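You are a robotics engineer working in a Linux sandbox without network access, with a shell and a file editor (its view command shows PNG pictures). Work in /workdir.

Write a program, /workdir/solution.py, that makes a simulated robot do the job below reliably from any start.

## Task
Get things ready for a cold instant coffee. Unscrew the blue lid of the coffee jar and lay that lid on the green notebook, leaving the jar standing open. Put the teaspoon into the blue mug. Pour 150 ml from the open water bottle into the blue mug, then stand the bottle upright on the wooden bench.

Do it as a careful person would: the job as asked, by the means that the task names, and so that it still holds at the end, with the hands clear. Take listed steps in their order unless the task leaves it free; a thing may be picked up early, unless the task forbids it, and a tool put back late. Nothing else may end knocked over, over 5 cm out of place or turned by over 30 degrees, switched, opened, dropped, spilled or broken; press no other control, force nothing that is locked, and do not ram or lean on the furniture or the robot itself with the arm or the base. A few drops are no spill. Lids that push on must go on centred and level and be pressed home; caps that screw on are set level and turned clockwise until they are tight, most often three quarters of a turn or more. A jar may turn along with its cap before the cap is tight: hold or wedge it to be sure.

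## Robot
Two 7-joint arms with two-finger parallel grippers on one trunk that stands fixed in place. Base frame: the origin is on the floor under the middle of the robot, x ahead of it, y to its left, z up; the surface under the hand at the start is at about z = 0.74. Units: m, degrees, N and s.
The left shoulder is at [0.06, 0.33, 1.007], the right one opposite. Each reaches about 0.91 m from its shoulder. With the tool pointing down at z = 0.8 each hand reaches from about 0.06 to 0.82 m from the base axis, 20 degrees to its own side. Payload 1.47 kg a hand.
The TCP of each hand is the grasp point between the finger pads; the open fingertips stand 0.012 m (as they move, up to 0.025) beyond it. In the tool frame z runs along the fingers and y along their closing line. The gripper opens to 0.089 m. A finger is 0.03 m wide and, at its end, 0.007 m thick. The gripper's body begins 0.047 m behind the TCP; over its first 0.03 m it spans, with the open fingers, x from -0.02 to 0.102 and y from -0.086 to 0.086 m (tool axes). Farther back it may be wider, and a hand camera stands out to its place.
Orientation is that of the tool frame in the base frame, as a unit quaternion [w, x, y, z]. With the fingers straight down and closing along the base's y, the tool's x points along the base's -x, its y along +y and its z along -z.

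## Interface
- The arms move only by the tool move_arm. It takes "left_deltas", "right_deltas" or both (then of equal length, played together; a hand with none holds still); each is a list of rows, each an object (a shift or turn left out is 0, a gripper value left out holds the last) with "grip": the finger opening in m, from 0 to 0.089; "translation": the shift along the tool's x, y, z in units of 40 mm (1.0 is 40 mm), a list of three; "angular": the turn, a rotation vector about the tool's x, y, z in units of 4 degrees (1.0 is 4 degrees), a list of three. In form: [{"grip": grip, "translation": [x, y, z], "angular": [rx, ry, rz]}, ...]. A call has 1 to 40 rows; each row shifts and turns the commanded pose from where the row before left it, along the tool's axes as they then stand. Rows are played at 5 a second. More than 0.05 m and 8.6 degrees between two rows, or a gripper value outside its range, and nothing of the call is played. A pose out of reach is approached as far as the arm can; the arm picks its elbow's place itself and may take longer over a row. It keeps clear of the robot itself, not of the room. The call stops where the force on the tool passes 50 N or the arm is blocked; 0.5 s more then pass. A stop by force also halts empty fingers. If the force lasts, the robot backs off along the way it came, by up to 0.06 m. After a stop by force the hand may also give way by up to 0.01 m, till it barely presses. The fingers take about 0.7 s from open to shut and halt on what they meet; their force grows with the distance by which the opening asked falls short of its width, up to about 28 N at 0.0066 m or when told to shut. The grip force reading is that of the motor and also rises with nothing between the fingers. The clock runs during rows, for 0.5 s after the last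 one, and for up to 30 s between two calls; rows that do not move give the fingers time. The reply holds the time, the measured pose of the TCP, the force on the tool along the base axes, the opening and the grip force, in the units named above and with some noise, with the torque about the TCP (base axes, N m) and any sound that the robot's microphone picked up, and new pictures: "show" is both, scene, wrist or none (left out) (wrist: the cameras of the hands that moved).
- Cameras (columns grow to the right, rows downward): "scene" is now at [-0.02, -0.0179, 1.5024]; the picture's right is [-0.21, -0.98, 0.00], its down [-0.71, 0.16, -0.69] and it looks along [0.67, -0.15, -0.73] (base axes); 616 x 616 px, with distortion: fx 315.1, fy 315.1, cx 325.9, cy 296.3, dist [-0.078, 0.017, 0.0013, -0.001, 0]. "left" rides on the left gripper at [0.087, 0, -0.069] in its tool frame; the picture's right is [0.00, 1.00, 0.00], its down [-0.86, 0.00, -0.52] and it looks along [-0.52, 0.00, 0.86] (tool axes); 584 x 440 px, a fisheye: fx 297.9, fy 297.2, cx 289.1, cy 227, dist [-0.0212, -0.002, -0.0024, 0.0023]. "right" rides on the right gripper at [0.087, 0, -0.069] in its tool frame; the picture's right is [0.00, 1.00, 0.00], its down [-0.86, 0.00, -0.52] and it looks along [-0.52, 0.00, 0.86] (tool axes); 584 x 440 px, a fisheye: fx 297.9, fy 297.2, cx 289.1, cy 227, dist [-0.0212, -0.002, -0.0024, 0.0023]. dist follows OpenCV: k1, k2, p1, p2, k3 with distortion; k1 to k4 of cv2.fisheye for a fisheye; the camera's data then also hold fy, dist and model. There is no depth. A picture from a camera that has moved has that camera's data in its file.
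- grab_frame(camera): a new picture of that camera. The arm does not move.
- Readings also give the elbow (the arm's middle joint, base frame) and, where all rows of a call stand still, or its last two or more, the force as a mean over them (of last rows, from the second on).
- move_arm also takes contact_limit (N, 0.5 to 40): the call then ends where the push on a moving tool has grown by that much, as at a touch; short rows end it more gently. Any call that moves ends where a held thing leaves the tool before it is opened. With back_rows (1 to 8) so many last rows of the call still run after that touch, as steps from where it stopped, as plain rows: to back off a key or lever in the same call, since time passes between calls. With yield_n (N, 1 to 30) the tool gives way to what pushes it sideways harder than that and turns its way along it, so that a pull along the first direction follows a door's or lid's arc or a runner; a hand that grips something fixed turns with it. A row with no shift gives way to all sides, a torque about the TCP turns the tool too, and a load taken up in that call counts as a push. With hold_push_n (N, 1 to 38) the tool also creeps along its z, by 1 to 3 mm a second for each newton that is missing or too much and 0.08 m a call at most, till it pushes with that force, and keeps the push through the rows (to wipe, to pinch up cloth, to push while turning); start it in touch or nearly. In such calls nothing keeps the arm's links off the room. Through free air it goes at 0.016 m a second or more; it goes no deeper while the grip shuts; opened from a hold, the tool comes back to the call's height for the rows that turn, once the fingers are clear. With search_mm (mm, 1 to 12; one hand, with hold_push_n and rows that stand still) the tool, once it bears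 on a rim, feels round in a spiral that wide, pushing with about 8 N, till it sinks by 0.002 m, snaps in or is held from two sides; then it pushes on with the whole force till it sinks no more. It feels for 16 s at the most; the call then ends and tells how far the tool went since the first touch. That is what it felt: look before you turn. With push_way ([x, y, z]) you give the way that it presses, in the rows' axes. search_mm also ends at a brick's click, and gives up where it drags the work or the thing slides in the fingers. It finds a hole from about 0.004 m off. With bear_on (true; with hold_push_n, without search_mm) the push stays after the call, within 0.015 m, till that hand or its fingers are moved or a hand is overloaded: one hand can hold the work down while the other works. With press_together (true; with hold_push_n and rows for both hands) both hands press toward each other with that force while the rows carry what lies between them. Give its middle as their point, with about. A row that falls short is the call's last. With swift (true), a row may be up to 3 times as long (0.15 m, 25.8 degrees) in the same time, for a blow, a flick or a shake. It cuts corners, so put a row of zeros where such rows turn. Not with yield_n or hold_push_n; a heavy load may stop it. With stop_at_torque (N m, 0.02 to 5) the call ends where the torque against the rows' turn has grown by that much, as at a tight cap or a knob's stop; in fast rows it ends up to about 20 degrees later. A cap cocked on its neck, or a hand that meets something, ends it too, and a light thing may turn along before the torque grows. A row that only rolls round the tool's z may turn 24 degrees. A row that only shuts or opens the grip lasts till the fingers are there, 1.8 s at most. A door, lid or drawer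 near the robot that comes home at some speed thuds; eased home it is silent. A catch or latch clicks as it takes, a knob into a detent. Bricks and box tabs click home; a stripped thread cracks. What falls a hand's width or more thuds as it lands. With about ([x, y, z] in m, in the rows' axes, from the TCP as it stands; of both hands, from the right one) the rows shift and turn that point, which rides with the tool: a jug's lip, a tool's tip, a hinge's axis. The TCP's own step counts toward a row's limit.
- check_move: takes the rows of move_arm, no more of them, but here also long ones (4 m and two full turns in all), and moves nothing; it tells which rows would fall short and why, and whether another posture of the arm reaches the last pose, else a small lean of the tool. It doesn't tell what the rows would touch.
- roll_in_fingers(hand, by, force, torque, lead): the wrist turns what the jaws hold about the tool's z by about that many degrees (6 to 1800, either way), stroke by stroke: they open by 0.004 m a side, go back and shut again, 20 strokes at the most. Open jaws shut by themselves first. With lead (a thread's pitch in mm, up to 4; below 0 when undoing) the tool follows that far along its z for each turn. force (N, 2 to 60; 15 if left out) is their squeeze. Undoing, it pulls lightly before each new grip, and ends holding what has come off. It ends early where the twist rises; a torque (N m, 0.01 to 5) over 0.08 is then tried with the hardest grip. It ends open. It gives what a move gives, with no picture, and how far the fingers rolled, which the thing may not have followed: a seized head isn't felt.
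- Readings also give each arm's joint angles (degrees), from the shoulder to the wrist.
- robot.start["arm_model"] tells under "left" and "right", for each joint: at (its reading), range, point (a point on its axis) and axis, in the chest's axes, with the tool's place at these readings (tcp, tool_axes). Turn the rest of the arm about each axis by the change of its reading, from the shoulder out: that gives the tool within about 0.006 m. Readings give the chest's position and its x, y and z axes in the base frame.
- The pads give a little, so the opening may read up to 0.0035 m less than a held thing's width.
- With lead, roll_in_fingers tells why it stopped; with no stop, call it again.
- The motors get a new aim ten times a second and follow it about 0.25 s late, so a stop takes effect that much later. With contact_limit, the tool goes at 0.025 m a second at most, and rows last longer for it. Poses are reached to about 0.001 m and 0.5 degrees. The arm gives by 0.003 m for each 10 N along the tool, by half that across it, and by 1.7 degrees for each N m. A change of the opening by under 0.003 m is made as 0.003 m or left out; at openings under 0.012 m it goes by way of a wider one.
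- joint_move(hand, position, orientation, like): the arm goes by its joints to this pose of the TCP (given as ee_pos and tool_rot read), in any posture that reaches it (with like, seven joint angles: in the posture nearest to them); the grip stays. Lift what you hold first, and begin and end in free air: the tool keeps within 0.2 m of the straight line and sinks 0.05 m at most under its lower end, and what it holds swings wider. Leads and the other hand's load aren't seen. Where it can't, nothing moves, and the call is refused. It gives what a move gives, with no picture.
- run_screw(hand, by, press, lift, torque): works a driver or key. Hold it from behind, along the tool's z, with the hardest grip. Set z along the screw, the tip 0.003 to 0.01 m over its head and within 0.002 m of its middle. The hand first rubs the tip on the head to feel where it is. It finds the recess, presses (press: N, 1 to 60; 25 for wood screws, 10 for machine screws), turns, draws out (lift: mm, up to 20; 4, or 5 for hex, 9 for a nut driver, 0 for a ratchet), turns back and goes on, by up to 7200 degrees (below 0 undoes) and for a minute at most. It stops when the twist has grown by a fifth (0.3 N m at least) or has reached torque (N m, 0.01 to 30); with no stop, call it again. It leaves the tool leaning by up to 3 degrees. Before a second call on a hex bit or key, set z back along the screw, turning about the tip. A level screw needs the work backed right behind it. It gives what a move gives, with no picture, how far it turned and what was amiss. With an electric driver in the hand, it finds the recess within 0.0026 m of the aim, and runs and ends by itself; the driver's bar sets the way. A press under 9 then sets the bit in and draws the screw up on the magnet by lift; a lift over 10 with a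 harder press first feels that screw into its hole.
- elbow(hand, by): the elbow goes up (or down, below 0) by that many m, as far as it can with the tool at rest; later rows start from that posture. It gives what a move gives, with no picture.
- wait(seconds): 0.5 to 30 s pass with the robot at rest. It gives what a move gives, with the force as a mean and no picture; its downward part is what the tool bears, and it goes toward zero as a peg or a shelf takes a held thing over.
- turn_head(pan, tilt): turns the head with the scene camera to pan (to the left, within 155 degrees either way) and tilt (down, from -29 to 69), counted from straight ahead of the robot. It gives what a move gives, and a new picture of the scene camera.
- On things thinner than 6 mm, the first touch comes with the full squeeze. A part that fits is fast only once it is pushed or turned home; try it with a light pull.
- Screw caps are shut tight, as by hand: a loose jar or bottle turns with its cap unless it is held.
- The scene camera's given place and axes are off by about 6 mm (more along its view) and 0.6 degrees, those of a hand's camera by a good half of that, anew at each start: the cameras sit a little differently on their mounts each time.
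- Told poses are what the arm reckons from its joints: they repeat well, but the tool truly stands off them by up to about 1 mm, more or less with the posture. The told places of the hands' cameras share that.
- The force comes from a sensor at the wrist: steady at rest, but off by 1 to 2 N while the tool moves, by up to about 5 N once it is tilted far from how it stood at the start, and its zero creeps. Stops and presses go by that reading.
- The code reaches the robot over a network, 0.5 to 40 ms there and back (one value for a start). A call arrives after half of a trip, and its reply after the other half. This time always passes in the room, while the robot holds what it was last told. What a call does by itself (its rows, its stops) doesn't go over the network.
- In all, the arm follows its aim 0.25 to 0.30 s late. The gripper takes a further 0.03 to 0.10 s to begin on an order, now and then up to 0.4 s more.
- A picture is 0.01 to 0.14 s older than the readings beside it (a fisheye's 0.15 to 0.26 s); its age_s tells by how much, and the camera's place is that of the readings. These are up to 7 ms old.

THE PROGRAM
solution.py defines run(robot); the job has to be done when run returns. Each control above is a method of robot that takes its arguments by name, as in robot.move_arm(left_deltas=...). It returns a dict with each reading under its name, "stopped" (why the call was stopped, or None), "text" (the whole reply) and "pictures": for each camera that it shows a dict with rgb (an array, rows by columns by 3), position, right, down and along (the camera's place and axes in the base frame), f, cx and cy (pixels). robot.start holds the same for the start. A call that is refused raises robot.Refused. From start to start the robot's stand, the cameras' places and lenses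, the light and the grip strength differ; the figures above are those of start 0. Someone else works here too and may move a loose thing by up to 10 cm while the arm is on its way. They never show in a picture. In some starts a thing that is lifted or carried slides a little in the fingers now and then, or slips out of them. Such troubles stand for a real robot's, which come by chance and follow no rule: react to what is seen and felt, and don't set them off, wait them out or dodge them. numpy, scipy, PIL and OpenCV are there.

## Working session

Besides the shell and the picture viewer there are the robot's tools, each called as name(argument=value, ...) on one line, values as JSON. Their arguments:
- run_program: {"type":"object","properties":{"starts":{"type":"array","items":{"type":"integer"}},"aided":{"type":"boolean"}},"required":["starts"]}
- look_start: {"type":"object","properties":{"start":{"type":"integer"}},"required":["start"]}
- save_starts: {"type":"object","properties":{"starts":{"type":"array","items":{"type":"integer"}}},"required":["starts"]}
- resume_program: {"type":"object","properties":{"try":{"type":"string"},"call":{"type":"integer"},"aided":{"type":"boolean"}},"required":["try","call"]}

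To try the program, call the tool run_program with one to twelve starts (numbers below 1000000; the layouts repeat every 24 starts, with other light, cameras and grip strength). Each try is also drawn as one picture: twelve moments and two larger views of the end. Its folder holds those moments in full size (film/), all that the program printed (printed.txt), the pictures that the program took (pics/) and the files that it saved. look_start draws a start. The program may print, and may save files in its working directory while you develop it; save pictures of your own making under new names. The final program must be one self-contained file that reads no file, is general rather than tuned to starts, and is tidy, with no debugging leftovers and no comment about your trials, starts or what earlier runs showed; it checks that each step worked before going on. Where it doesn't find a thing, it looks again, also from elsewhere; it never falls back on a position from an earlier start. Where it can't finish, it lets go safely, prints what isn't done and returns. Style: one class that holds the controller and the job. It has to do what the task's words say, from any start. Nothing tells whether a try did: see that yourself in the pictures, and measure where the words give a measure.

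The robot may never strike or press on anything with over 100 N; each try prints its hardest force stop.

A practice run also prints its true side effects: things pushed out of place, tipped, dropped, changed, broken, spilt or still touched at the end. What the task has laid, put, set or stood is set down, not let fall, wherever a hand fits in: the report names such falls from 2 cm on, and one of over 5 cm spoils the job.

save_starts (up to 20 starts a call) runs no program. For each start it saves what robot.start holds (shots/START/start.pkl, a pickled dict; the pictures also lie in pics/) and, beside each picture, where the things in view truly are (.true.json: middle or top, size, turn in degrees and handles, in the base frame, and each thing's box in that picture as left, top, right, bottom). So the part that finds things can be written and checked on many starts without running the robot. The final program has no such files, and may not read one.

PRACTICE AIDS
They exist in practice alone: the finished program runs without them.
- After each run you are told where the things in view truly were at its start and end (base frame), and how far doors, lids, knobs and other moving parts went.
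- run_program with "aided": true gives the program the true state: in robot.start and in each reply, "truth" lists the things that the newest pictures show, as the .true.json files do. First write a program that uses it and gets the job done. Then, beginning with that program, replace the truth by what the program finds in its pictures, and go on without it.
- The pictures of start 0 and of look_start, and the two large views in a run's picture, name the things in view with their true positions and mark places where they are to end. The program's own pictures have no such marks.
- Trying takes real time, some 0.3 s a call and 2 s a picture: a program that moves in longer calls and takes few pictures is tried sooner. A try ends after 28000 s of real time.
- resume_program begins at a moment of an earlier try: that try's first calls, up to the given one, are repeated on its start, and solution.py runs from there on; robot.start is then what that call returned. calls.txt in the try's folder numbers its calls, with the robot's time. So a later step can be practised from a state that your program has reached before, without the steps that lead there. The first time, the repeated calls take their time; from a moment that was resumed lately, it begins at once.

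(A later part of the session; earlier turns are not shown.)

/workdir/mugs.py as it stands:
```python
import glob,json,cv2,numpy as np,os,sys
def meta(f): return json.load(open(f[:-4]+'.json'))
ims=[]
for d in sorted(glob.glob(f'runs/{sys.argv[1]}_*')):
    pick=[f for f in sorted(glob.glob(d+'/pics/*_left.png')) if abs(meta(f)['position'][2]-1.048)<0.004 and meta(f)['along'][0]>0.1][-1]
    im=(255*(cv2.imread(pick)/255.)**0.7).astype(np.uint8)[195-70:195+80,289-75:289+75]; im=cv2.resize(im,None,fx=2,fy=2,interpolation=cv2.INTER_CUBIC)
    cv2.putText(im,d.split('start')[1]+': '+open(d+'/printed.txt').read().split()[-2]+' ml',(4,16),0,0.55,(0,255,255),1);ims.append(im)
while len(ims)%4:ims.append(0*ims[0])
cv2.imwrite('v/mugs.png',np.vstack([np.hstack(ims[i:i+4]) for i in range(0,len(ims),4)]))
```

run_program(starts=[530412,530413,530414,530415,530416,530417,530418,530419,530420,530421,530422,530423])

```text
start 530412: the program ran to its end; ended at 512 s after 209 calls; force stops 0; side effects: none; picture: runs/053_start530412/film.png
truly, at the start (base frame, m): coffee jar middle [0.34, -0.03, 0.821], turned -90.0 degrees; teaspoon middle [0.33, 0.15, 0.747], turned -90.0 degrees; mug middle [0.35, -0.218, 0.787], turned -90.0 degrees; water bottle middle [0.54, -0.05, 0.846], turned -90.0 degrees; work bench top [0.735, 0.17, 0.74], turned -90.0 degrees; lid middle [0.34, -0.03, 0.893], turned -90.0 degrees; notebook middle [0.58, -0.23, 0.747], turned -90.0 degrees; half-built keyboard middle [0.525, 0.24, 0.75], turned -87.0 degrees; letter keycap middle [0.521, 0.311, 0.768], turned -90.0 degrees; letter keycap middle [0.54, 0.317, 0.768], turned -90.0 degrees; letter keycap middle [0.52, 0.33, 0.768], turned -90.0 degrees
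truly, at the end (base frame, m): coffee jar middle [0.341, -0.03, 0.821], turned -85.0 degrees; teaspoon middle [0.366, -0.194, 0.808], turned -162.0 degrees; mug middle [0.35, -0.218, 0.787], turned -90.0 degrees; water bottle middle [0.54, -0.049, 0.846], turned -90.0 degrees; work bench top [0.735, 0.17, 0.74], turned -90.0 degrees; letter keycap middle [0.521, 0.311, 0.768], turned -90.0 degrees; letter keycap middle [0.52, 0.33, 0.768], turned -90.0 degrees; letter keycap middle [0.519, 0.349, 0.768], turned -90.0 degrees; letter keycap middle [0.54, 0.317, 0.768], turned -90.0 degrees; letter keycap middle [0.539, 0.336, 0.768], turned -90.0 degrees; letter keycap middle [0.538, 0.355, 0.768], turned -90.0 degrees; half-built keyboard middle [0.525, 0.24, 0.75], turned -87.0 degrees; lid middle [0.578, -0.23, 0.767], turned -80.0 degrees; notebook middle [0.58, -0.23, 0.747], turned -90.0 degrees; stubby screwdriver middle [0.495, 0.46, 0.756], turned -55.0 degrees; letter keycap middle [0.634, 0.293, 0.749], turned -78.0 degrees
truly, parts that move: alt key socket slides from 0 (shut) to 0 (open) mm: -0 at the start, -0 to -0 on the way, -0 at the end; fn key socket slides from 0 (shut) to 0 (open) mm: -0 at the start, -0 to -0 on the way, -0 at the end; comma key socket slides from 0 (shut) to 0 (open) mm: -0 at the start, -0 to -0 on the way, -0 at the end; ctrl key socket slides from 0 (shut) to 0 (open) mm: -0 at the start, -0 to -0 on the way, -0 at the end; dot key socket slides from 0 (shut) to 0 (open) mm: -0 at the start, -0 to -0 on the way, -0 at the end; slash key socket slides from 0 (shut) to 0 (open) mm: -0 at the start, -0 to -0 on the way, -0 at the end; left key socket slides from 0 (shut) to 0 (open) mm: -0 at the start, -0 to -0 on the way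, -0 at the end; shift key socket slides from 0 (shut) to 0 (open) mm: -0 at the start, -0 to -0 on the way, -0 at the end
Done; the mug holds about 154 ml.

start 530413: the program ran to its end; ended at 521 s after 210 calls; force stops 0; side effects: none; picture: runs/053_start530413/film.png
truly, at the start (base frame, m): coffee jar middle [0.34, 0.07, 0.821], turned -90.0 degrees; teaspoon middle [0.33, 0.25, 0.747], turned -90.0 degrees; mug middle [0.35, -0.118, 0.787], turned -90.0 degrees; water bottle middle [0.54, 0.05, 0.846], turned -90.0 degrees; work bench top [0.735, 0.27, 0.74], turned -90.0 degrees; lid middle [0.34, 0.07, 0.893], turned -90.0 degrees; letter keycap middle [0.521, 0.411, 0.768], turned -90.0 degrees; half-built keyboard middle [0.525, 0.34, 0.75], turned -87.0 degrees; letter keycap middle [0.52, 0.43, 0.768], turned -90.0 degrees; letter keycap middle [0.54, 0.417, 0.768], turned -90.0 degrees; notebook middle [0.58, -0.13, 0.747], turned -90.0 degrees; letter keycap middle [0.519, 0.449, 0.768], turned -90.0 degrees; letter keycap middle [0.539, 0.436, 0.768], turned -90.0 degrees; letter keycap middle [0.538, 0.455, 0.768], turned -90.0 degrees
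truly, at the end (base frame, m): coffee jar middle [0.34, 0.071, 0.821], turned -85.0 degrees; teaspoon middle [0.369, -0.097, 0.809], turned -159.0 degrees; mug middle [0.35, -0.118, 0.787], turned -90.0 degrees; water bottle middle [0.54, 0.052, 0.846], turned -101.0 degrees; work bench top [0.735, 0.27, 0.74], turned -90.0 degrees; half-built keyboard middle [0.525, 0.34, 0.75], turned -87.0 degrees; letter keycap middle [0.521, 0.411, 0.768], turned -90.0 degrees; letter keycap middle [0.52, 0.43, 0.768], turned -90.0 degrees; letter keycap middle [0.54, 0.417, 0.768], turned -90.0 degrees; lid middle [0.58, -0.132, 0.767], turned -80.0 degrees; letter keycap middle [0.519, 0.449, 0.768], turned -90.0 degrees; letter keycap middle [0.539, 0.436, 0.768], turned -90.0 degrees; letter keycap middle [0.538, 0.455, 0.768], turned -90.0 degrees; notebook middle [0.58, -0.13, 0.747], turned -90.0 degrees; red key switch middle [0.642, 0.285, 0.749], turned -96.0 degrees; red key switch middle [0.638, 0.319, 0.749], turned -118.0 degrees
truly, parts that move: right key socket slides from 0 (shut) to 0 (open) mm: -0 at the start, -0 to -0 on the way, -0 at the end; down key socket slides from 0 (shut) to 0 (open) mm: -0 at the start, -0 to -0 on the way, -0 at the end; left key socket slides from 0 (shut) to 0 (open) mm: -0 at the start, -0 to -0 on the way, -0 at the end; ctrl key socket slides from 0 (shut) to 0 (open) mm: -0 at the start, -0 to -0 on the way, -0 at the end; end key socket slides from 0 (shut) to 0 (open) mm: -0 at the start, -0 to -0 on the way, -0 at the end; up key socket slides from 0 (shut) to 0 (open) mm: -0 at the start, -0 to -0 on the way, -0 at the end; fn key socket slides from 0 (shut) to 0 (open) mm: -0 at the start, -0 to -0 on the way, -0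 at the end; page down key socket slides from 0 (shut) to 0 (open) mm: -0 at the start, -0 to -0 on the way, -0 at the end
Done; the mug holds about 147 ml.

start 530414: the program ran to its end; ended at 730 s after 359 calls; force stops 0; side effects: none; picture: runs/053_start530414/film.png
truly, at the start (base frame, m): coffee jar middle [0.34, 0.02, 0.821], turned -90.0 degrees; teaspoon middle [0.33, 0.2, 0.747], turned -90.0 degrees; mug middle [0.35, -0.168, 0.787], turned -90.0 degrees; water bottle middle [0.54, 0.0, 0.846], turned -90.0 degrees; work bench top [0.735, 0.22, 0.74], turned -90.0 degrees; lid middle [0.34, 0.02, 0.893], turned -90.0 degrees; letter keycap middle [0.521, 0.361, 0.768], turned -90.0 degrees; half-built keyboard middle [0.525, 0.29, 0.75], turned -87.0 degrees; letter keycap middle [0.52, 0.38, 0.768], turned -90.0 degrees; letter keycap middle [0.54, 0.367, 0.768], turned -90.0 degrees; letter keycap middle [0.519, 0.399, 0.768], turned -90.0 degrees; letter keycap middle [0.539, 0.386, 0.768], turned -90.0 degrees; letter keycap middle [0.538, 0.405, 0.768], turned -90.0 degrees; red key switch middle [0.638, 0.269, 0.749], turned -118.0 degrees; red key switch middle [0.642, 0.235, 0.749], turned -96.0 degrees; red key switch middle [0.648, 0.203, 0.749], turned -85.0 degrees
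truly, at the end (base frame, m): coffee jar middle [0.34, 0.021, 0.821], turned -85.0 degrees; teaspoon middle [0.362, -0.144, 0.808], turned -178.0 degrees; mug middle [0.35, -0.168, 0.787], turned -90.0 degrees; water bottle middle [0.54, -0.004, 0.846], turned -105.0 degrees; work bench top [0.735, 0.22, 0.74], turned -90.0 degrees; letter keycap middle [0.521, 0.361, 0.768], turned -90.0 degrees; letter keycap middle [0.52, 0.38, 0.768], turned -90.0 degrees; half-built keyboard middle [0.525, 0.29, 0.75], turned -87.0 degrees; letter keycap middle [0.54, 0.367, 0.768], turned -90.0 degrees; letter keycap middle [0.519, 0.399, 0.768], turned -90.0 degrees; letter keycap middle [0.539, 0.386, 0.768], turned -90.0 degrees; lid middle [0.578, -0.183, 0.767], turned -79.0 degrees; letter keycap middle [0.538, 0.405, 0.768], turned -90.0 degrees; notebook middle [0.58, -0.18, 0.747], turned -90.0 degrees; red key switch middle [0.638, 0.269, 0.749], turned -118.0 degrees; red key switch middle [0.642, 0.235, 0.749], turned -96.0 degrees
truly, parts that move: ctrl key socket slides from 0 (shut) to 0 (open) mm: -0 at the start, -0 to -0 on the way, -0 at the end; fn key socket slides from 0 (shut) to 0 (open) mm: -0 at the start, -0 to -0 on the way, -0 at the end; left key socket slides from 0 (shut) to 0 (open) mm: -0 at the start, -0 to -0 on the way, -0 at the end; alt key socket slides from 0 (shut) to 0 (open) mm: -0 at the start, -0 to -0 on the way, -0 at the end; down key socket slides from 0 (shut) to 0 (open) mm: -0 at the start, -0 to -0 on the way, -0 at the end; shift key socket slides from 0 (shut) to 0 (open) mm: -0 at the start, -0 to -0 on the way, -0 at the end; slash key socket slides from 0 (shut) to 0 (open) mm: -0 at the start, -0 to -0 on the way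, -0 at the end; right key socket slides from 0 (shut) to 0 (open) mm: -0 at the start, -0 to -0 on the way, -0 at the end
Trying again: the lid has slipped out of the fingers.
Trying again: the spoon has slipped out of the fingers.
Trying again: the bottle does not sit well in the fingers.
Trying again: the bottle does not sit well in the fingers.
Done; the mug holds about 151 ml.

start 530415: the program ran to its end; ended at 525 s after 209 calls; force stops 0; side effects: none; picture: runs/053_start530415/film.png
truly, at the start (base frame, m): coffee jar middle [0.34, 0.07, 0.821], turned -90.0 degrees; teaspoon middle [0.33, 0.25, 0.747], turned -90.0 degrees; mug middle [0.35, -0.118, 0.787], turned -90.0 degrees; water bottle middle [0.54, 0.05, 0.846], turned -90.0 degrees; work bench top [0.735, 0.27, 0.74], turned -90.0 degrees; lid middle [0.34, 0.07, 0.893], turned -90.0 degrees; letter keycap middle [0.521, 0.411, 0.768], turned -90.0 degrees; half-built keyboard middle [0.525, 0.34, 0.75], turned -87.0 degrees; letter keycap middle [0.52, 0.43, 0.768], turned -90.0 degrees; letter keycap middle [0.54, 0.417, 0.768], turned -90.0 degrees; letter keycap middle [0.519, 0.449, 0.768], turned -90.0 degrees; letter keycap middle [0.539, 0.436, 0.768], turned -90.0 degrees; letter keycap middle [0.538, 0.455, 0.768], turned -90.0 degrees; notebook middle [0.58, -0.13, 0.747], turned -90.0 degrees; red key switch middle [0.638, 0.319, 0.749], turned -118.0 degrees; red key switch middle [0.642, 0.285, 0.749], turned -96.0 degrees
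truly, at the end (base frame, m): coffee jar middle [0.34, 0.071, 0.821], turned -85.0 degrees; teaspoon middle [0.367, -0.097, 0.808], turned -161.0 degrees; mug middle [0.35, -0.118, 0.787], turned -90.0 degrees; water bottle middle [0.539, 0.051, 0.846], turned -90.0 degrees; work bench top [0.735, 0.27, 0.74], turned -90.0 degrees; half-built keyboard middle [0.525, 0.34, 0.75], turned -87.0 degrees; letter keycap middle [0.521, 0.411, 0.768], turned -90.0 degrees; letter keycap middle [0.52, 0.43, 0.768], turned -90.0 degrees; letter keycap middle [0.54, 0.417, 0.768], turned -90.0 degrees; lid middle [0.578, -0.131, 0.767], turned -79.0 degrees; letter keycap middle [0.519, 0.449, 0.768], turned -90.0 degrees; letter keycap middle [0.539, 0.436, 0.768], turned -90.0 degrees; letter keycap middle [0.538, 0.455, 0.768], turned -90.0 degrees; notebook middle [0.58, -0.13, 0.747], turned -90.0 degrees; red key switch middle [0.642, 0.285, 0.749], turned -96.0 degrees; red key switch middle [0.638, 0.319, 0.749], turned -118.0 degrees
truly, parts that move: right key socket slides from 0 (shut) to 0 (open) mm: -0 at the start, -0 to -0 on the way, -0 at the end; down key socket slides from 0 (shut) to 0 (open) mm: -0 at the start, -0 to -0 on the way, -0 at the end; left key socket slides from 0 (shut) to 0 (open) mm: -0 at the start, -0 to -0 on the way, -0 at the end; ctrl key socket slides from 0 (shut) to 0 (open) mm: -0 at the start, -0 to -0 on the way, -0 at the end; end key socket slides from 0 (shut) to 0 (open) mm: -0 at the start, -0 to -0 on the way, -0 at the end; up key socket slides from 0 (shut) to 0 (open) mm: -0 at the start, -0 to -0 on the way, -0 at the end; shift key socket slides from 0 (shut) to 0 (open) mm: -0 at the start, -0 to -0 on the way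, -0 at the end; fn key socket slides from 0 (shut) to 0 (open) mm: -0 at the start, -0 to -0 on the way, -0 at the end
Done; the mug holds about 147 ml.

start 530416: the program ran to its end; ended at 527 s after 215 calls; force stops 0; side effects: none; picture: runs/053_start530416/film.png
truly, at the start (base frame, m): coffee jar middle [0.34, 0.02, 0.821], turned -90.0 degrees; teaspoon middle [0.33, 0.2, 0.747], turned -90.0 degrees; mug middle [0.35, -0.168, 0.787], turned -90.0 degrees; water bottle middle [0.54, 0.0, 0.846], turned -90.0 degrees; work bench top [0.735, 0.22, 0.74], turned -90.0 degrees; lid middle [0.34, 0.02, 0.893], turned -90.0 degrees; notebook middle [0.58, -0.18, 0.747], turned -90.0 degrees
truly, at the end (base frame, m): coffee jar middle [0.34, 0.02, 0.821], turned -86.0 degrees; teaspoon middle [0.367, -0.145, 0.809], turned -161.0 degrees; mug middle [0.35, -0.168, 0.787], turned -90.0 degrees; water bottle middle [0.54, 0.0, 0.846], turned -90.0 degrees; work bench top [0.735, 0.22, 0.74], turned -90.0 degrees; letter keycap middle [0.521, 0.361, 0.768], turned -90.0 degrees; letter keycap middle [0.52, 0.38, 0.768], turned -90.0 degrees; half-built keyboard middle [0.525, 0.29, 0.75], turned -87.0 degrees; letter keycap middle [0.54, 0.367, 0.768], turned -90.0 degrees; letter keycap middle [0.519, 0.399, 0.768], turned -90.0 degrees; letter keycap middle [0.539, 0.386, 0.768], turned -90.0 degrees; lid middle [0.579, -0.182, 0.767], turned -80.0 degrees; letter keycap middle [0.538, 0.405, 0.768], turned -90.0 degrees; notebook middle [0.58, -0.18, 0.747], turned -90.0 degrees; red key switch middle [0.638, 0.269, 0.749], turned -118.0 degrees; red key switch middle [0.642, 0.235, 0.749], turned -96.0 degrees
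truly, parts that move: ctrl key socket slides from 0 (shut) to 0 (open) mm: -0 at the start, -0 to -0 on the way, -0 at the end; fn key socket slides from 0 (shut) to 0 (open) mm: -0 at the start, -0 to -0 on the way, -0 at the end; left key socket slides from 0 (shut) to 0 (open) mm: -0 at the start, -0 to -0 on the way, -0 at the end; alt key socket slides from 0 (shut) to 0 (open) mm: -0 at the start, -0 to -0 on the way, -0 at the end; down key socket slides from 0 (shut) to 0 (open) mm: -0 at the start, -0 to -0 on the way, -0 at the end; shift key socket slides from 0 (shut) to 0 (open) mm: -0 at the start, -0 to -0 on the way, -0 at the end; slash key socket slides from 0 (shut) to 0 (open) mm: -0 at the start, -0 to -0 on the way, -0 at the end; right key socket slides from 0 (shut) to 0 (open) mm: -0 at the start, -0 to -0 on the way, -0 at the end
Done; the mug holds about 147 ml.

start 530417: the program ran to its end; ended at 527 s after 210 calls; force stops 0; side effects: none; picture: runs/053_start530417/film.png
truly, at the start (base frame, m): coffee jar middle [0.34, 0.07, 0.821], turned -90.0 degrees; teaspoon middle [0.33, 0.25, 0.747], turned -90.0 degrees; mug middle [0.35, -0.118, 0.787], turned -90.0 degrees; water bottle middle [0.54, 0.05, 0.846], turned -90.0 degrees; work bench top [0.735, 0.27, 0.74], turned -90.0 degrees; lid middle [0.34, 0.07, 0.893], turned -90.0 degrees; notebook middle [0.58, -0.13, 0.747], turned -90.0 degrees
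truly, at the end (base frame, m): coffee jar middle [0.34, 0.072, 0.821], turned -85.0 degrees; teaspoon middle [0.367, -0.095, 0.808], turned -164.0 degrees; mug middle [0.35, -0.118, 0.787], turned -90.0 degrees; water bottle middle [0.54, 0.051, 0.846], turned -77.0 degrees; work bench top [0.735, 0.27, 0.74], turned -90.0 degrees; half-built keyboard middle [0.525, 0.34, 0.75], turned -87.0 degrees; letter keycap middle [0.521, 0.411, 0.768], turned -90.0 degrees; letter keycap middle [0.52, 0.43, 0.768], turned -90.0 degrees; letter keycap middle [0.54, 0.417, 0.768], turned -90.0 degrees; lid middle [0.579, -0.133, 0.767], turned -79.0 degrees; letter keycap middle [0.519, 0.449, 0.768], turned -90.0 degrees; letter keycap middle [0.539, 0.436, 0.768], turned -90.0 degrees; letter keycap middle [0.538, 0.455, 0.768], turned -90.0 degrees; notebook middle [0.58, -0.13, 0.747], turned -90.0 degrees; red key switch middle [0.642, 0.285, 0.749], turned -96.0 degrees; red key switch middle [0.638, 0.319, 0.749], turned -118.0 degrees
truly, parts that move: right key socket slides from 0 (shut) to 0 (open) mm: -0 at the start, -0 to -0 on the way, -0 at the end; down key socket slides from 0 (shut) to 0 (open) mm: -0 at the start, -0 to -0 on the way, -0 at the end; left key socket slides from 0 (shut) to 0 (open) mm: -0 at the start, -0 to -0 on the way, -0 at the end; ctrl key socket slides from 0 (shut) to 0 (open) mm: -0 at the start, -0 to -0 on the way, -0 at the end; end key socket slides from 0 (shut) to 0 (open) mm: -0 at the start, -0 to -0 on the way, -0 at the end; up key socket slides from 0 (shut) to 0 (open) mm: -0 at the start, -0 to -0 on the way, -0 at the end; shift key socket slides from 0 (shut) to 0 (open) mm: -0 at the start, -0 to -0 on the way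, -0 at the end; fn key socket slides from 0 (shut) to 0 (open) mm: -0 at the start, -0 to -0 on the way, -0 at the end
Done; the mug holds about 149 ml.

start 530418: the program ran to its end; ended at 524 s after 209 calls; force stops 0; side effects: none; picture: runs/053_start530418/film.png
truly, at the start (base frame, m): coffee jar middle [0.34, 0.02, 0.821], turned -90.0 degrees; teaspoon middle [0.33, 0.2, 0.747], turned -90.0 degrees; mug middle [0.35, -0.168, 0.787], turned -90.0 degrees; water bottle middle [0.54, 0.0, 0.846], turned -90.0 degrees; work bench top [0.735, 0.22, 0.74], turned -90.0 degrees; lid middle [0.34, 0.02, 0.893], turned -90.0 degrees; half-built keyboard middle [0.525, 0.29, 0.75], turned -87.0 degrees; letter keycap middle [0.521, 0.361, 0.768], turned -90.0 degrees; letter keycap middle [0.52, 0.38, 0.768], turned -90.0 degrees; letter keycap middle [0.54, 0.367, 0.768], turned -90.0 degrees; letter keycap middle [0.519, 0.399, 0.768], turned -90.0 degrees; letter keycap middle [0.539, 0.386, 0.768], turned -90.0 degrees
truly, at the end (base frame, m): coffee jar middle [0.341, 0.021, 0.821], turned -85.0 degrees; teaspoon middle [0.367, -0.144, 0.809], turned -161.0 degrees; mug middle [0.35, -0.168, 0.787], turned -90.0 degrees; water bottle middle [0.54, 0.0, 0.846], turned -90.0 degrees; work bench top [0.735, 0.22, 0.74], turned -90.0 degrees; letter keycap middle [0.521, 0.361, 0.768], turned -90.0 degrees; letter keycap middle [0.52, 0.38, 0.768], turned -90.0 degrees; half-built keyboard middle [0.525, 0.29, 0.75], turned -87.0 degrees; letter keycap middle [0.54, 0.367, 0.768], turned -90.0 degrees; letter keycap middle [0.519, 0.399, 0.768], turned -90.0 degrees; lid middle [0.577, -0.184, 0.767], turned -80.0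 degrees; letter keycap middle [0.539, 0.386, 0.768], turned -90.0 degrees; letter keycap middle [0.538, 0.405, 0.768], turned -90.0 degrees; notebook middle [0.58, -0.18, 0.747], turned -90.0 degrees; red key switch middle [0.638, 0.269, 0.749], turned -118.0 degrees; red key switch middle [0.642, 0.235, 0.749], turned -96.0 degrees
truly, parts that move: ctrl key socket slides from 0 (shut) to 0 (open) mm: -0 at the start, -0 to -0 on the way, -0 at the end; fn key socket slides from 0 (shut) to 0 (open) mm: -0 at the start, -0 to -0 on the way, -0 at the end; left key socket slides from 0 (shut) to 0 (open) mm: -0 at the start, -0 to -0 on the way, -0 at the end; alt key socket slides from 0 (shut) to 0 (open) mm: -0 at the start, -0 to -0 on the way, -0 at the end; down key socket slides from 0 (shut) to 0 (open) mm: -0 at the start, -0 to -0 on the way, -0 at the end; shift key socket slides from 0 (shut) to 0 (open) mm: -0 at the start, -0 to -0 on the way, -0 at the end; right key socket slides from 0 (shut) to 0 (open) mm: -0 at the start, -0 to -0 on the way, -0 at the end; up key socket slides from 0 (shut) to 0 (open) mm: -0 at the start, -0 to -0 on the way, -0 at the end
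Done; the mug holds about 150 ml.

start 530419: the program ran to its end; ended at 523 s after 211 calls; force stops 0; side effects: none; picture: runs/053_start530419/film.png
truly, at the start (base frame, m): coffee jar middle [0.34, 0.02, 0.821], turned -90.0 degrees; teaspoon middle [0.33, 0.2, 0.747], turned -90.0 degrees; mug middle [0.35, -0.168, 0.787], turned -90.0 degrees; water bottle middle [0.54, 0.0, 0.846], turned -90.0 degrees; work bench top [0.735, 0.22, 0.74], turned -90.0 degrees; lid middle [0.34, 0.02, 0.893], turned -90.0 degrees; notebook middle [0.58, -0.18, 0.747], turned -90.0 degrees; half-built keyboard middle [0.525, 0.29, 0.75], turned -87.0 degrees; letter keycap middle [0.521, 0.361, 0.768], turned -90.0 degrees; letter keycap middle [0.52, 0.38, 0.768], turned -90.0 degrees; letter keycap middle [0.54, 0.367, 0.768], turned -90.0 degrees; letter keycap middle [0.519, 0.399, 0.768], turned -90.0 degrees; letter keycap middle [0.539, 0.386, 0.768], turned -90.0 degrees
truly, at the end (base frame, m): coffee jar middle [0.34, 0.019, 0.821], turned -86.0 degrees; teaspoon middle [0.367, -0.145, 0.809], turned -161.0 degrees; mug middle [0.35, -0.168, 0.787], turned -90.0 degrees; water bottle middle [0.541, 0.0, 0.846], turned -90.0 degrees; work bench top [0.735, 0.22, 0.74], turned -90.0 degrees; letter keycap middle [0.521, 0.361, 0.768], turned -90.0 degrees; letter keycap middle [0.52, 0.38, 0.768], turned -90.0 degrees; half-built keyboard middle [0.525, 0.29, 0.75], turned -87.0 degrees; letter keycap middle [0.54, 0.367, 0.768], turned -90.0 degrees; letter keycap middle [0.519, 0.399, 0.768], turned -90.0 degrees; letter keycap middle [0.539, 0.386, 0.768], turned -90.0 degrees; lid middle [0.578, -0.181, 0.767], turned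 -81.0 degrees; letter keycap middle [0.538, 0.405, 0.768], turned -90.0 degrees; notebook middle [0.58, -0.18, 0.747], turned -90.0 degrees; red key switch middle [0.638, 0.269, 0.749], turned -118.0 degrees; red key switch middle [0.642, 0.235, 0.749], turned -96.0 degrees
truly, parts that move: ctrl key socket slides from 0 (shut) to 0 (open) mm: -0 at the start, -0 to -0 on the way, -0 at the end; fn key socket slides from 0 (shut) to 0 (open) mm: -0 at the start, -0 to -0 on the way, -0 at the end; left key socket slides from 0 (shut) to 0 (open) mm: -0 at the start, -0 to -0 on the way, -0 at the end; alt key socket slides from 0 (shut) to 0 (open) mm: -0 at the start, -0 to -0 on the way, -0 at the end; down key socket slides from 0 (shut) to 0 (open) mm: -0 at the start, -0 to -0 on the way, -0 at the end; shift key socket slides from 0 (shut) to 0 (open) mm: -0 at the start, -0 to -0 on the way, -0 at the end; slash key socket slides from 0 (shut) to 0 (open) mm: -0 at the start, -0 to -0 on the way, -0 at the end; right key socket slides from 0 (shut) to 0 (open) mm: -0 at the start, -0 to -0 on the way, -0 at the end
Done; the mug holds about 148 ml.

start 530420: the program ran to its end; ended at 513 s after 210 calls; force stops 0; side effects: none; picture: runs/053_start530420/film.png
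truly, at the start (base frame, m): coffee jar middle [0.34, 0.02, 0.821], turned -90.0 degrees; teaspoon middle [0.33, 0.2, 0.747], turned -90.0 degrees; mug middle [0.35, -0.168, 0.787], turned -90.0 degrees; water bottle middle [0.54, 0.0, 0.846], turned -90.0 degrees; work bench top [0.735, 0.22, 0.74], turned -90.0 degrees; lid middle [0.34, 0.02, 0.893], turned -90.0 degrees; right key socket middle [0.495, 0.146, 0.747], slid to -0.0 (shut 0.0, open 0.0); left key socket middle [0.493, 0.184, 0.747], slid to -0.0 (shut 0.0, open 0.0); shift key socket middle [0.511, 0.192, 0.747], slid to -0.0 (shut 0.0, open 0.0); fn key socket middle [0.491, 0.222, 0.747], slid to -0.0 (shut 0.0, open 0.0); slash key socket middle [0.51, 0.218, 0.747], slid to -0.0 (shut 0.0, open 0.0); half-built keyboard middle [0.525, 0.29, 0.75], turned -87.0 degrees; letter keycap middle [0.521, 0.361, 0.768], turned -90.0 degrees; letter keycap middle [0.54, 0.367, 0.768], turned -90.0 degrees; letter keycap middle [0.52, 0.38, 0.768], turned -90.0 degrees; red key switch middle [0.648, 0.203, 0.749], turned -85.0 degrees
truly, at the end (base frame, m): coffee jar middle [0.34, 0.021, 0.821], turned -85.0 degrees; teaspoon middle [0.367, -0.144, 0.809], turned -161.0 degrees; mug middle [0.35, -0.168, 0.787], turned -90.0 degrees; water bottle middle [0.54, -0.002, 0.846], turned -75.0 degrees; work bench top [0.735, 0.22, 0.74], turned -90.0 degrees; letter keycap middle [0.521, 0.361, 0.768], turned -90.0 degrees; letter keycap middle [0.52, 0.38, 0.768], turned -90.0 degrees; half-built keyboard middle [0.525, 0.29, 0.75], turned -87.0 degrees; letter keycap middle [0.54, 0.367, 0.768], turned -90.0 degrees; letter keycap middle [0.519, 0.399, 0.768], turned -90.0 degrees; letter keycap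 middle [0.539, 0.386, 0.768], turned -90.0 degrees; lid middle [0.576, -0.183, 0.767], turned -79.0 degrees; letter keycap middle [0.538, 0.405, 0.768], turned -90.0 degrees; notebook middle [0.58, -0.18, 0.747], turned -90.0 degrees; red key switch middle [0.638, 0.269, 0.749], turned -118.0 degrees; red key switch middle [0.642, 0.235, 0.749], turned -96.0 degrees
truly, parts that move: right key socket slides from 0 (shut) to 0 (open) mm: -0 at the start, -0 to -0 on the way, -0 at the end; left key socket slides from 0 (shut) to 0 (open) mm: -0 at the start, -0 to -0 on the way, -0 at the end; shift key socket slides from 0 (shut) to 0 (open) mm: -0 at the start, -0 to -0 on the way, -0 at the end; fn key socket slides from 0 (shut) to 0 (open) mm: -0 at the start, -0 to -0 on the way, -0 at the end; slash key socket slides from 0 (shut) to 0 (open) mm: -0 at the start, -0 to -0 on the way, -0 at the end; ctrl key socket slides from 0 (shut) to 0 (open) mm: -0 at the start, -0 to -0 on the way, -0 at the end; alt key socket slides from 0 (shut) to 0 (open) mm: -0 at the start, -0 to -0 on the way, -0 at the end; down key socket slides from 0 (shut) to 0 (open) mm: -0 at the start, -0 to -0 on the way, -0 at the end
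Done; the mug holds about 151 ml.

start 530421: the program ran to its end; ended at 511 s after 210 calls; force stops 0; side effects: none; picture: runs/053_start530421/film.png
truly, at the start (base frame, m): coffee jar middle [0.34, 0.02, 0.821], turned -90.0 degrees; teaspoon middle [0.33, 0.2, 0.747], turned -90.0 degrees; mug middle [0.35, -0.168, 0.787], turned -90.0 degrees; water bottle middle [0.54, 0.0, 0.846], turned -90.0 degrees; work bench top [0.735, 0.22, 0.74], turned -90.0 degrees; lid middle [0.34, 0.02, 0.893], turned -90.0 degrees; half-built keyboard middle [0.525, 0.29, 0.75], turned -87.0 degrees; letter keycap middle [0.521, 0.361, 0.768], turned -90.0 degrees; letter keycap middle [0.52, 0.38, 0.768], turned -90.0 degrees; letter keycap middle [0.54, 0.367, 0.768], turned -90.0 degrees
truly, at the end (base frame, m): coffee jar middle [0.338, 0.021, 0.821], turned -86.0 degrees; teaspoon middle [0.365, -0.146, 0.807], turned -163.0 degrees; mug middle [0.35, -0.168, 0.787], turned -90.0 degrees; water bottle middle [0.543, 0.0, 0.846], turned -96.0 degrees; work bench top [0.735, 0.22, 0.74], turned -90.0 degrees; letter keycap middle [0.521, 0.361, 0.768], turned -90.0 degrees; letter keycap middle [0.52, 0.38, 0.768], turned -90.0 degrees; half-built keyboard middle [0.525, 0.29, 0.75], turned -87.0 degrees; letter keycap middle [0.54, 0.367, 0.768], turned -90.0 degrees; letter keycap middle [0.519, 0.399, 0.768], turned -90.0 degrees; letter keycap middle [0.539, 0.386, 0.768], turned -90.0 degrees; lid middle [0.579, -0.185, 0.767], turned -78.0 degrees; letter keycap middle [0.538, 0.405, 0.768], turned -90.0 degrees; notebook middle [0.58, -0.18, 0.747], turned -90.0 degrees; red key switch middle [0.638, 0.269, 0.749], turned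 -118.0 degrees; red key switch middle [0.642, 0.235, 0.749], turned -96.0 degrees
truly, parts that move: ctrl key socket slides from 0 (shut) to 0 (open) mm: -0 at the start, -0 to -0 on the way, -0 at the end; fn key socket slides from 0 (shut) to 0 (open) mm: -0 at the start, -0 to -0 on the way, -0 at the end; left key socket slides from 0 (shut) to 0 (open) mm: -0 at the start, -0 to -0 on the way, -0 at the end; alt key socket slides from 0 (shut) to 0 (open) mm: -0 at the start, -0 to -0 on the way, -0 at the end; down key socket slides from 0 (shut) to 0 (open) mm: -0 at the start, -0 to -0 on the way, -0 at the end; slash key socket slides from 0 (shut) to 0 (open) mm: -0 at the start, -0 to -0 on the way, -0 at the end; shift key socket slides from 0 (shut) to 0 (open) mm: -0 at the start, -0 to -0 on the way, -0 at the end; right key socket slides from 0 (shut) to 0 (open) mm: -0 at the start, -0 to -0 on the way, -0 at the end
Done; the mug holds about 147 ml.

start 530422: the program ran to its end; ended at 527 s after 210 calls; force stops 0; side effects: none; picture: runs/053_start530422/film.png
truly, at the start (base frame, m): coffee jar middle [0.34, 0.02, 0.821], turned -90.0 degrees; teaspoon middle [0.33, 0.2, 0.747], turned -90.0 degrees; mug middle [0.35, -0.168, 0.787], turned -90.0 degrees; water bottle middle [0.54, 0.0, 0.846], turned -90.0 degrees; work bench top [0.735, 0.22, 0.74], turned -90.0 degrees; lid middle [0.34, 0.02, 0.893], turned -90.0 degrees; letter keycap middle [0.521, 0.361, 0.768], turned -90.0 degrees; half-built keyboard middle [0.525, 0.29, 0.75], turned -87.0 degrees; letter keycap middle [0.52, 0.38, 0.768], turned -90.0 degrees; letter keycap middle [0.54, 0.367, 0.768], turned -90.0 degrees; letter keycap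 middle [0.519, 0.399, 0.768], turned -90.0 degrees; letter keycap middle [0.539, 0.386, 0.768], turned -90.0 degrees; letter keycap middle [0.538, 0.405, 0.768], turned -90.0 degrees; red key switch middle [0.642, 0.235, 0.749], turned -96.0 degrees; red key switch middle [0.638, 0.269, 0.749], turned -118.0 degrees; red key switch middle [0.648, 0.203, 0.749], turned -85.0 degrees
truly, at the end (base frame, m): coffee jar middle [0.34, 0.02, 0.821], turned -86.0 degrees; teaspoon middle [0.365, -0.145, 0.808], turned -163.0 degrees; mug middle [0.35, -0.168, 0.787], turned -90.0 degrees; water bottle middle [0.541, 0.0, 0.846], turned -90.0 degrees; work bench top [0.735, 0.22, 0.74], turned -90.0 degrees; letter keycap middle [0.521, 0.361, 0.768], turned -90.0 degrees; letter keycap middle [0.52, 0.38, 0.768], turned -90.0 degrees; half-built keyboard middle [0.525, 0.29, 0.75], turned -87.0 degrees; letter keycap middle [0.54, 0.367, 0.768], turned -90.0 degrees; letter keycap middle [0.519, 0.399, 0.768], turned -90.0 degrees; letter keycap middle [0.539, 0.386, 0.768], turned -90.0 degrees; lid middle [0.579, -0.183, 0.767], turned -80.0 degrees; letter keycap middle [0.538, 0.405, 0.768], turned -90.0 degrees; notebook middle [0.58, -0.18, 0.747], turned -90.0 degrees; red key switch middle [0.638, 0.269, 0.749], turned -118.0 degrees; red key switch middle [0.642, 0.235, 0.749], turned -96.0 degrees
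truly, parts that move: ctrl key socket slides from 0 (shut) to 0 (open) mm: -0 at the start, -0 to -0 on the way, -0 at the end; fn key socket slides from 0 (shut) to 0 (open) mm: -0 at the start, -0 to -0 on the way, -0 at the end; left key socket slides from 0 (shut) to 0 (open) mm: -0 at the start, -0 to -0 on the way, -0 at the end; alt key socket slides from 0 (shut) to 0 (open) mm: -0 at the start, -0 to -0 on the way, -0 at the end; down key socket slides from 0 (shut) to 0 (open) mm: -0 at the start, -0 to -0 on the way, -0 at the end; shift key socket slides from 0 (shut) to 0 (open) mm: -0 at the start, -0 to -0 on the way, -0 at the end; slash key socket slides from 0 (shut) to 0 (open) mm: -0 at the start, -0 to -0 on the way, -0 at the end; right key socket slides from 0 (shut) to 0 (open) mm: -0 at the start, -0 to -0 on the way, -0 at the end
Done; the mug holds about 152 ml.

start 530423: the program ran to its end; ended at 520 s after 209 calls; force stops 0; side effects: none; picture: runs/053_start530423/film.png
truly, at the start (base frame, m): coffee jar middle [0.34, 0.02, 0.821], turned -90.0 degrees; teaspoon middle [0.33, 0.2, 0.747], turned -90.0 degrees; mug middle [0.35, -0.168, 0.787], turned -90.0 degrees; water bottle middle [0.54, 0.0, 0.846], turned -90.0 degrees; work bench top [0.735, 0.22, 0.74], turned -90.0 degrees; lid middle [0.34, 0.02, 0.893], turned -90.0 degrees; dot key socket middle [0.509, 0.237, 0.747], slid to -0.0 (shut 0.0, open 0.0); half-built keyboard middle [0.525, 0.29, 0.75], turned -87.0 degrees; letter keycap middle [0.521, 0.361, 0.768], turned -90.0 degrees; letter keycap middle [0.54, 0.367, 0.768], turned -90.0 degrees; letter keycap middle [0.52, 0.38, 0.768], turned -90.0 degrees; letter keycap middle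 [0.539, 0.386, 0.768], turned -90.0 degrees; letter keycap middle [0.519, 0.399, 0.768], turned -90.0 degrees; red key switch middle [0.648, 0.203, 0.749], turned -85.0 degrees; red key switch middle [0.642, 0.235, 0.749], turned -96.0 degrees; letter keycap middle [0.538, 0.405, 0.768], turned -90.0 degrees
truly, at the end (base frame, m): coffee jar middle [0.34, 0.02, 0.821], turned -85.0 degrees; teaspoon middle [0.367, -0.144, 0.809], turned -162.0 degrees; mug middle [0.35, -0.168, 0.787], turned -90.0 degrees; water bottle middle [0.541, -0.002, 0.846], turned -90.0 degrees; work bench top [0.735, 0.22, 0.74], turned -90.0 degrees; letter keycap middle [0.521, 0.361, 0.768], turned -90.0 degrees; letter keycap middle [0.52, 0.38, 0.768], turned -90.0 degrees; half-built keyboard middle [0.525, 0.29, 0.75], turned -87.0 degrees; letter keycap middle [0.54, 0.367, 0.768], turned -90.0 degrees; letter keycap middle [0.519, 0.399, 0.768], turned -90.0 degrees; letter keycap middle [0.539, 0.386, 0.768], turned -90.0 degrees; lid middle [0.578, -0.182, 0.767], turned -79.0 degrees; letter keycap middle [0.538, 0.405, 0.768], turned -90.0 degrees; notebook middle [0.58, -0.18, 0.747], turned -90.0 degrees; red key switch middle [0.638, 0.269, 0.749], turned -118.0 degrees; red key switch middle [0.642, 0.235, 0.749], turned -96.0 degrees
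truly, parts that move: dot key socket slides from 0 (shut) to 0 (open) mm: -0 at the start, -0 to -0 on the way, -0 at the end; ctrl key socket slides from 0 (shut) to 0 (open) mm: -0 at the start, -0 to -0 on the way, -0 at the end; fn key socket slides from 0 (shut) to 0 (open) mm: -0 at the start, -0 to -0 on the way, -0 at the end; left key socket slides from 0 (shut) to 0 (open) mm: -0 at the start, -0 to -0 on the way, -0 at the end; alt key socket slides from 0 (shut) to 0 (open) mm: -0 at the start, -0 to -0 on the way, -0 at the end; down key socket slides from 0 (shut) to 0 (open) mm: -0 at the start, -0 to -0 on the way, -0 at the end; shift key socket slides from 0 (shut) to 0 (open) mm: -0 at the start, -0 to -0 on the way, -0 at the end; slash key socket slides from 0 (shut) to 0 (open) mm: -0 at the start, -0 to -0 on the way, -0 at the end
Done; the mug holds about 152 ml.
```

```bash
cd /workdir && python3 mugs.py 053; cmp solution.py solution_052.py && echo same
```

```text
same
```

View /workdir/v/mugs.png

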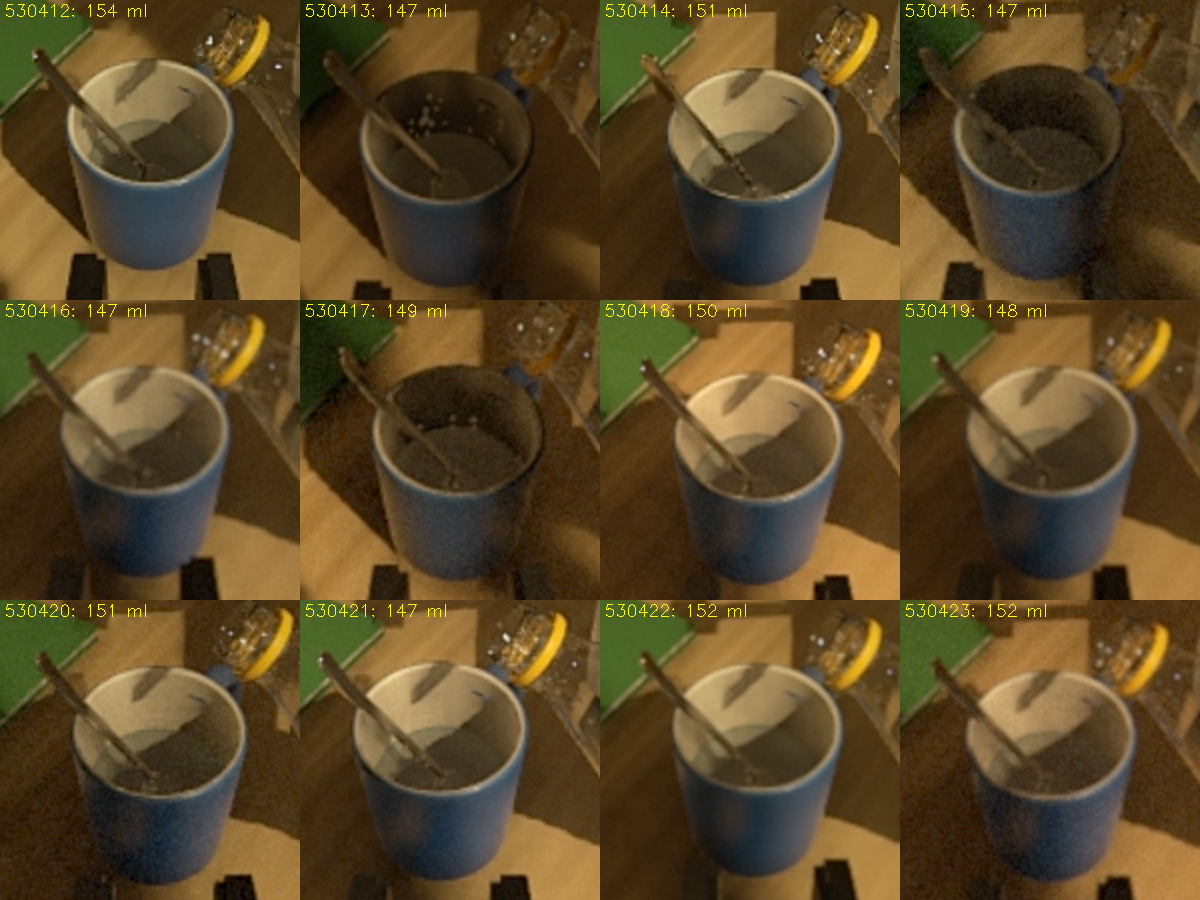

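View /workdir/runs/053_start530414/film.png

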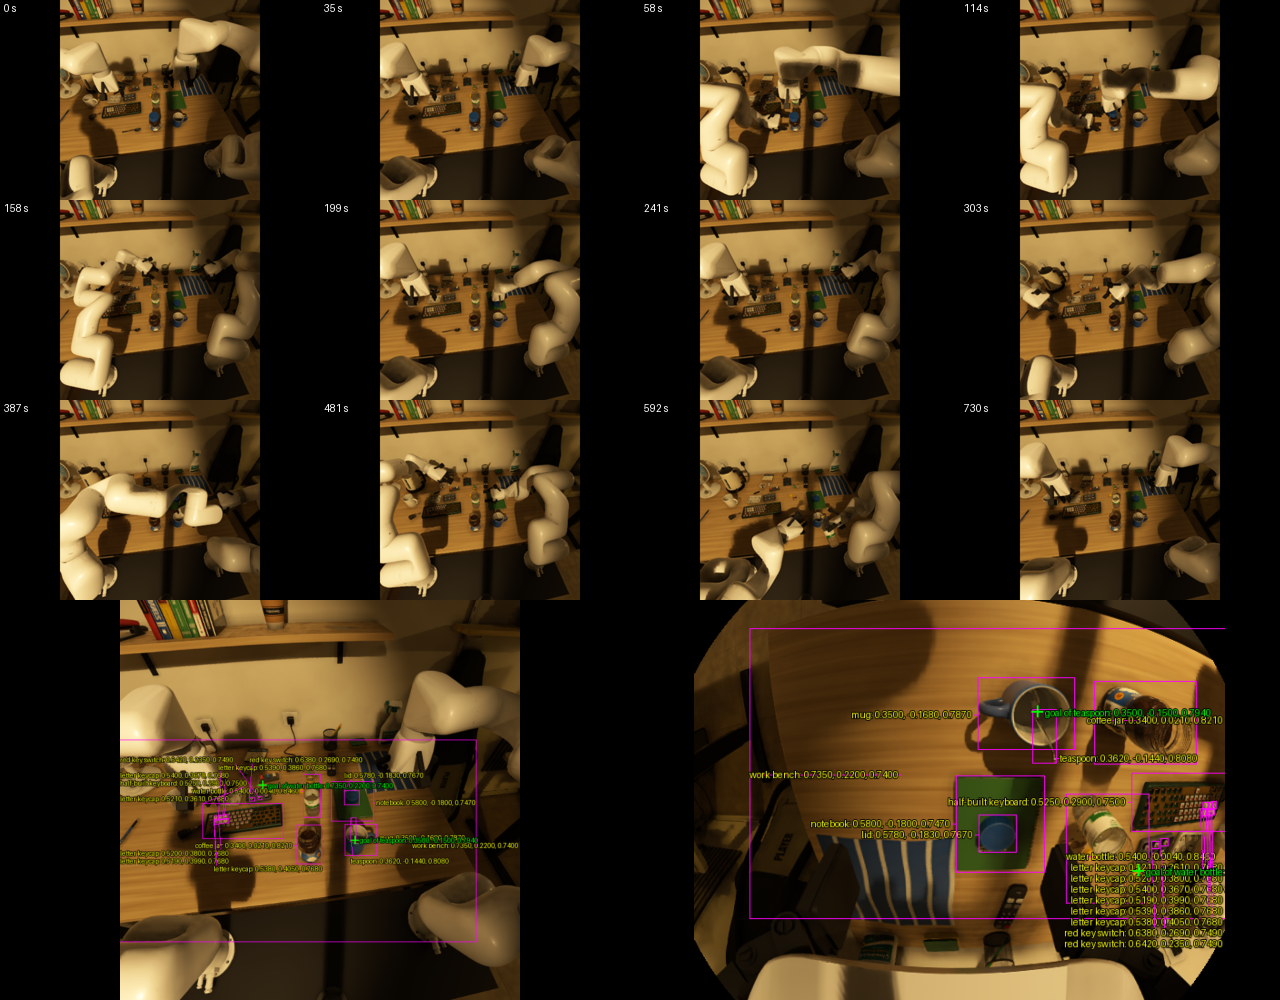

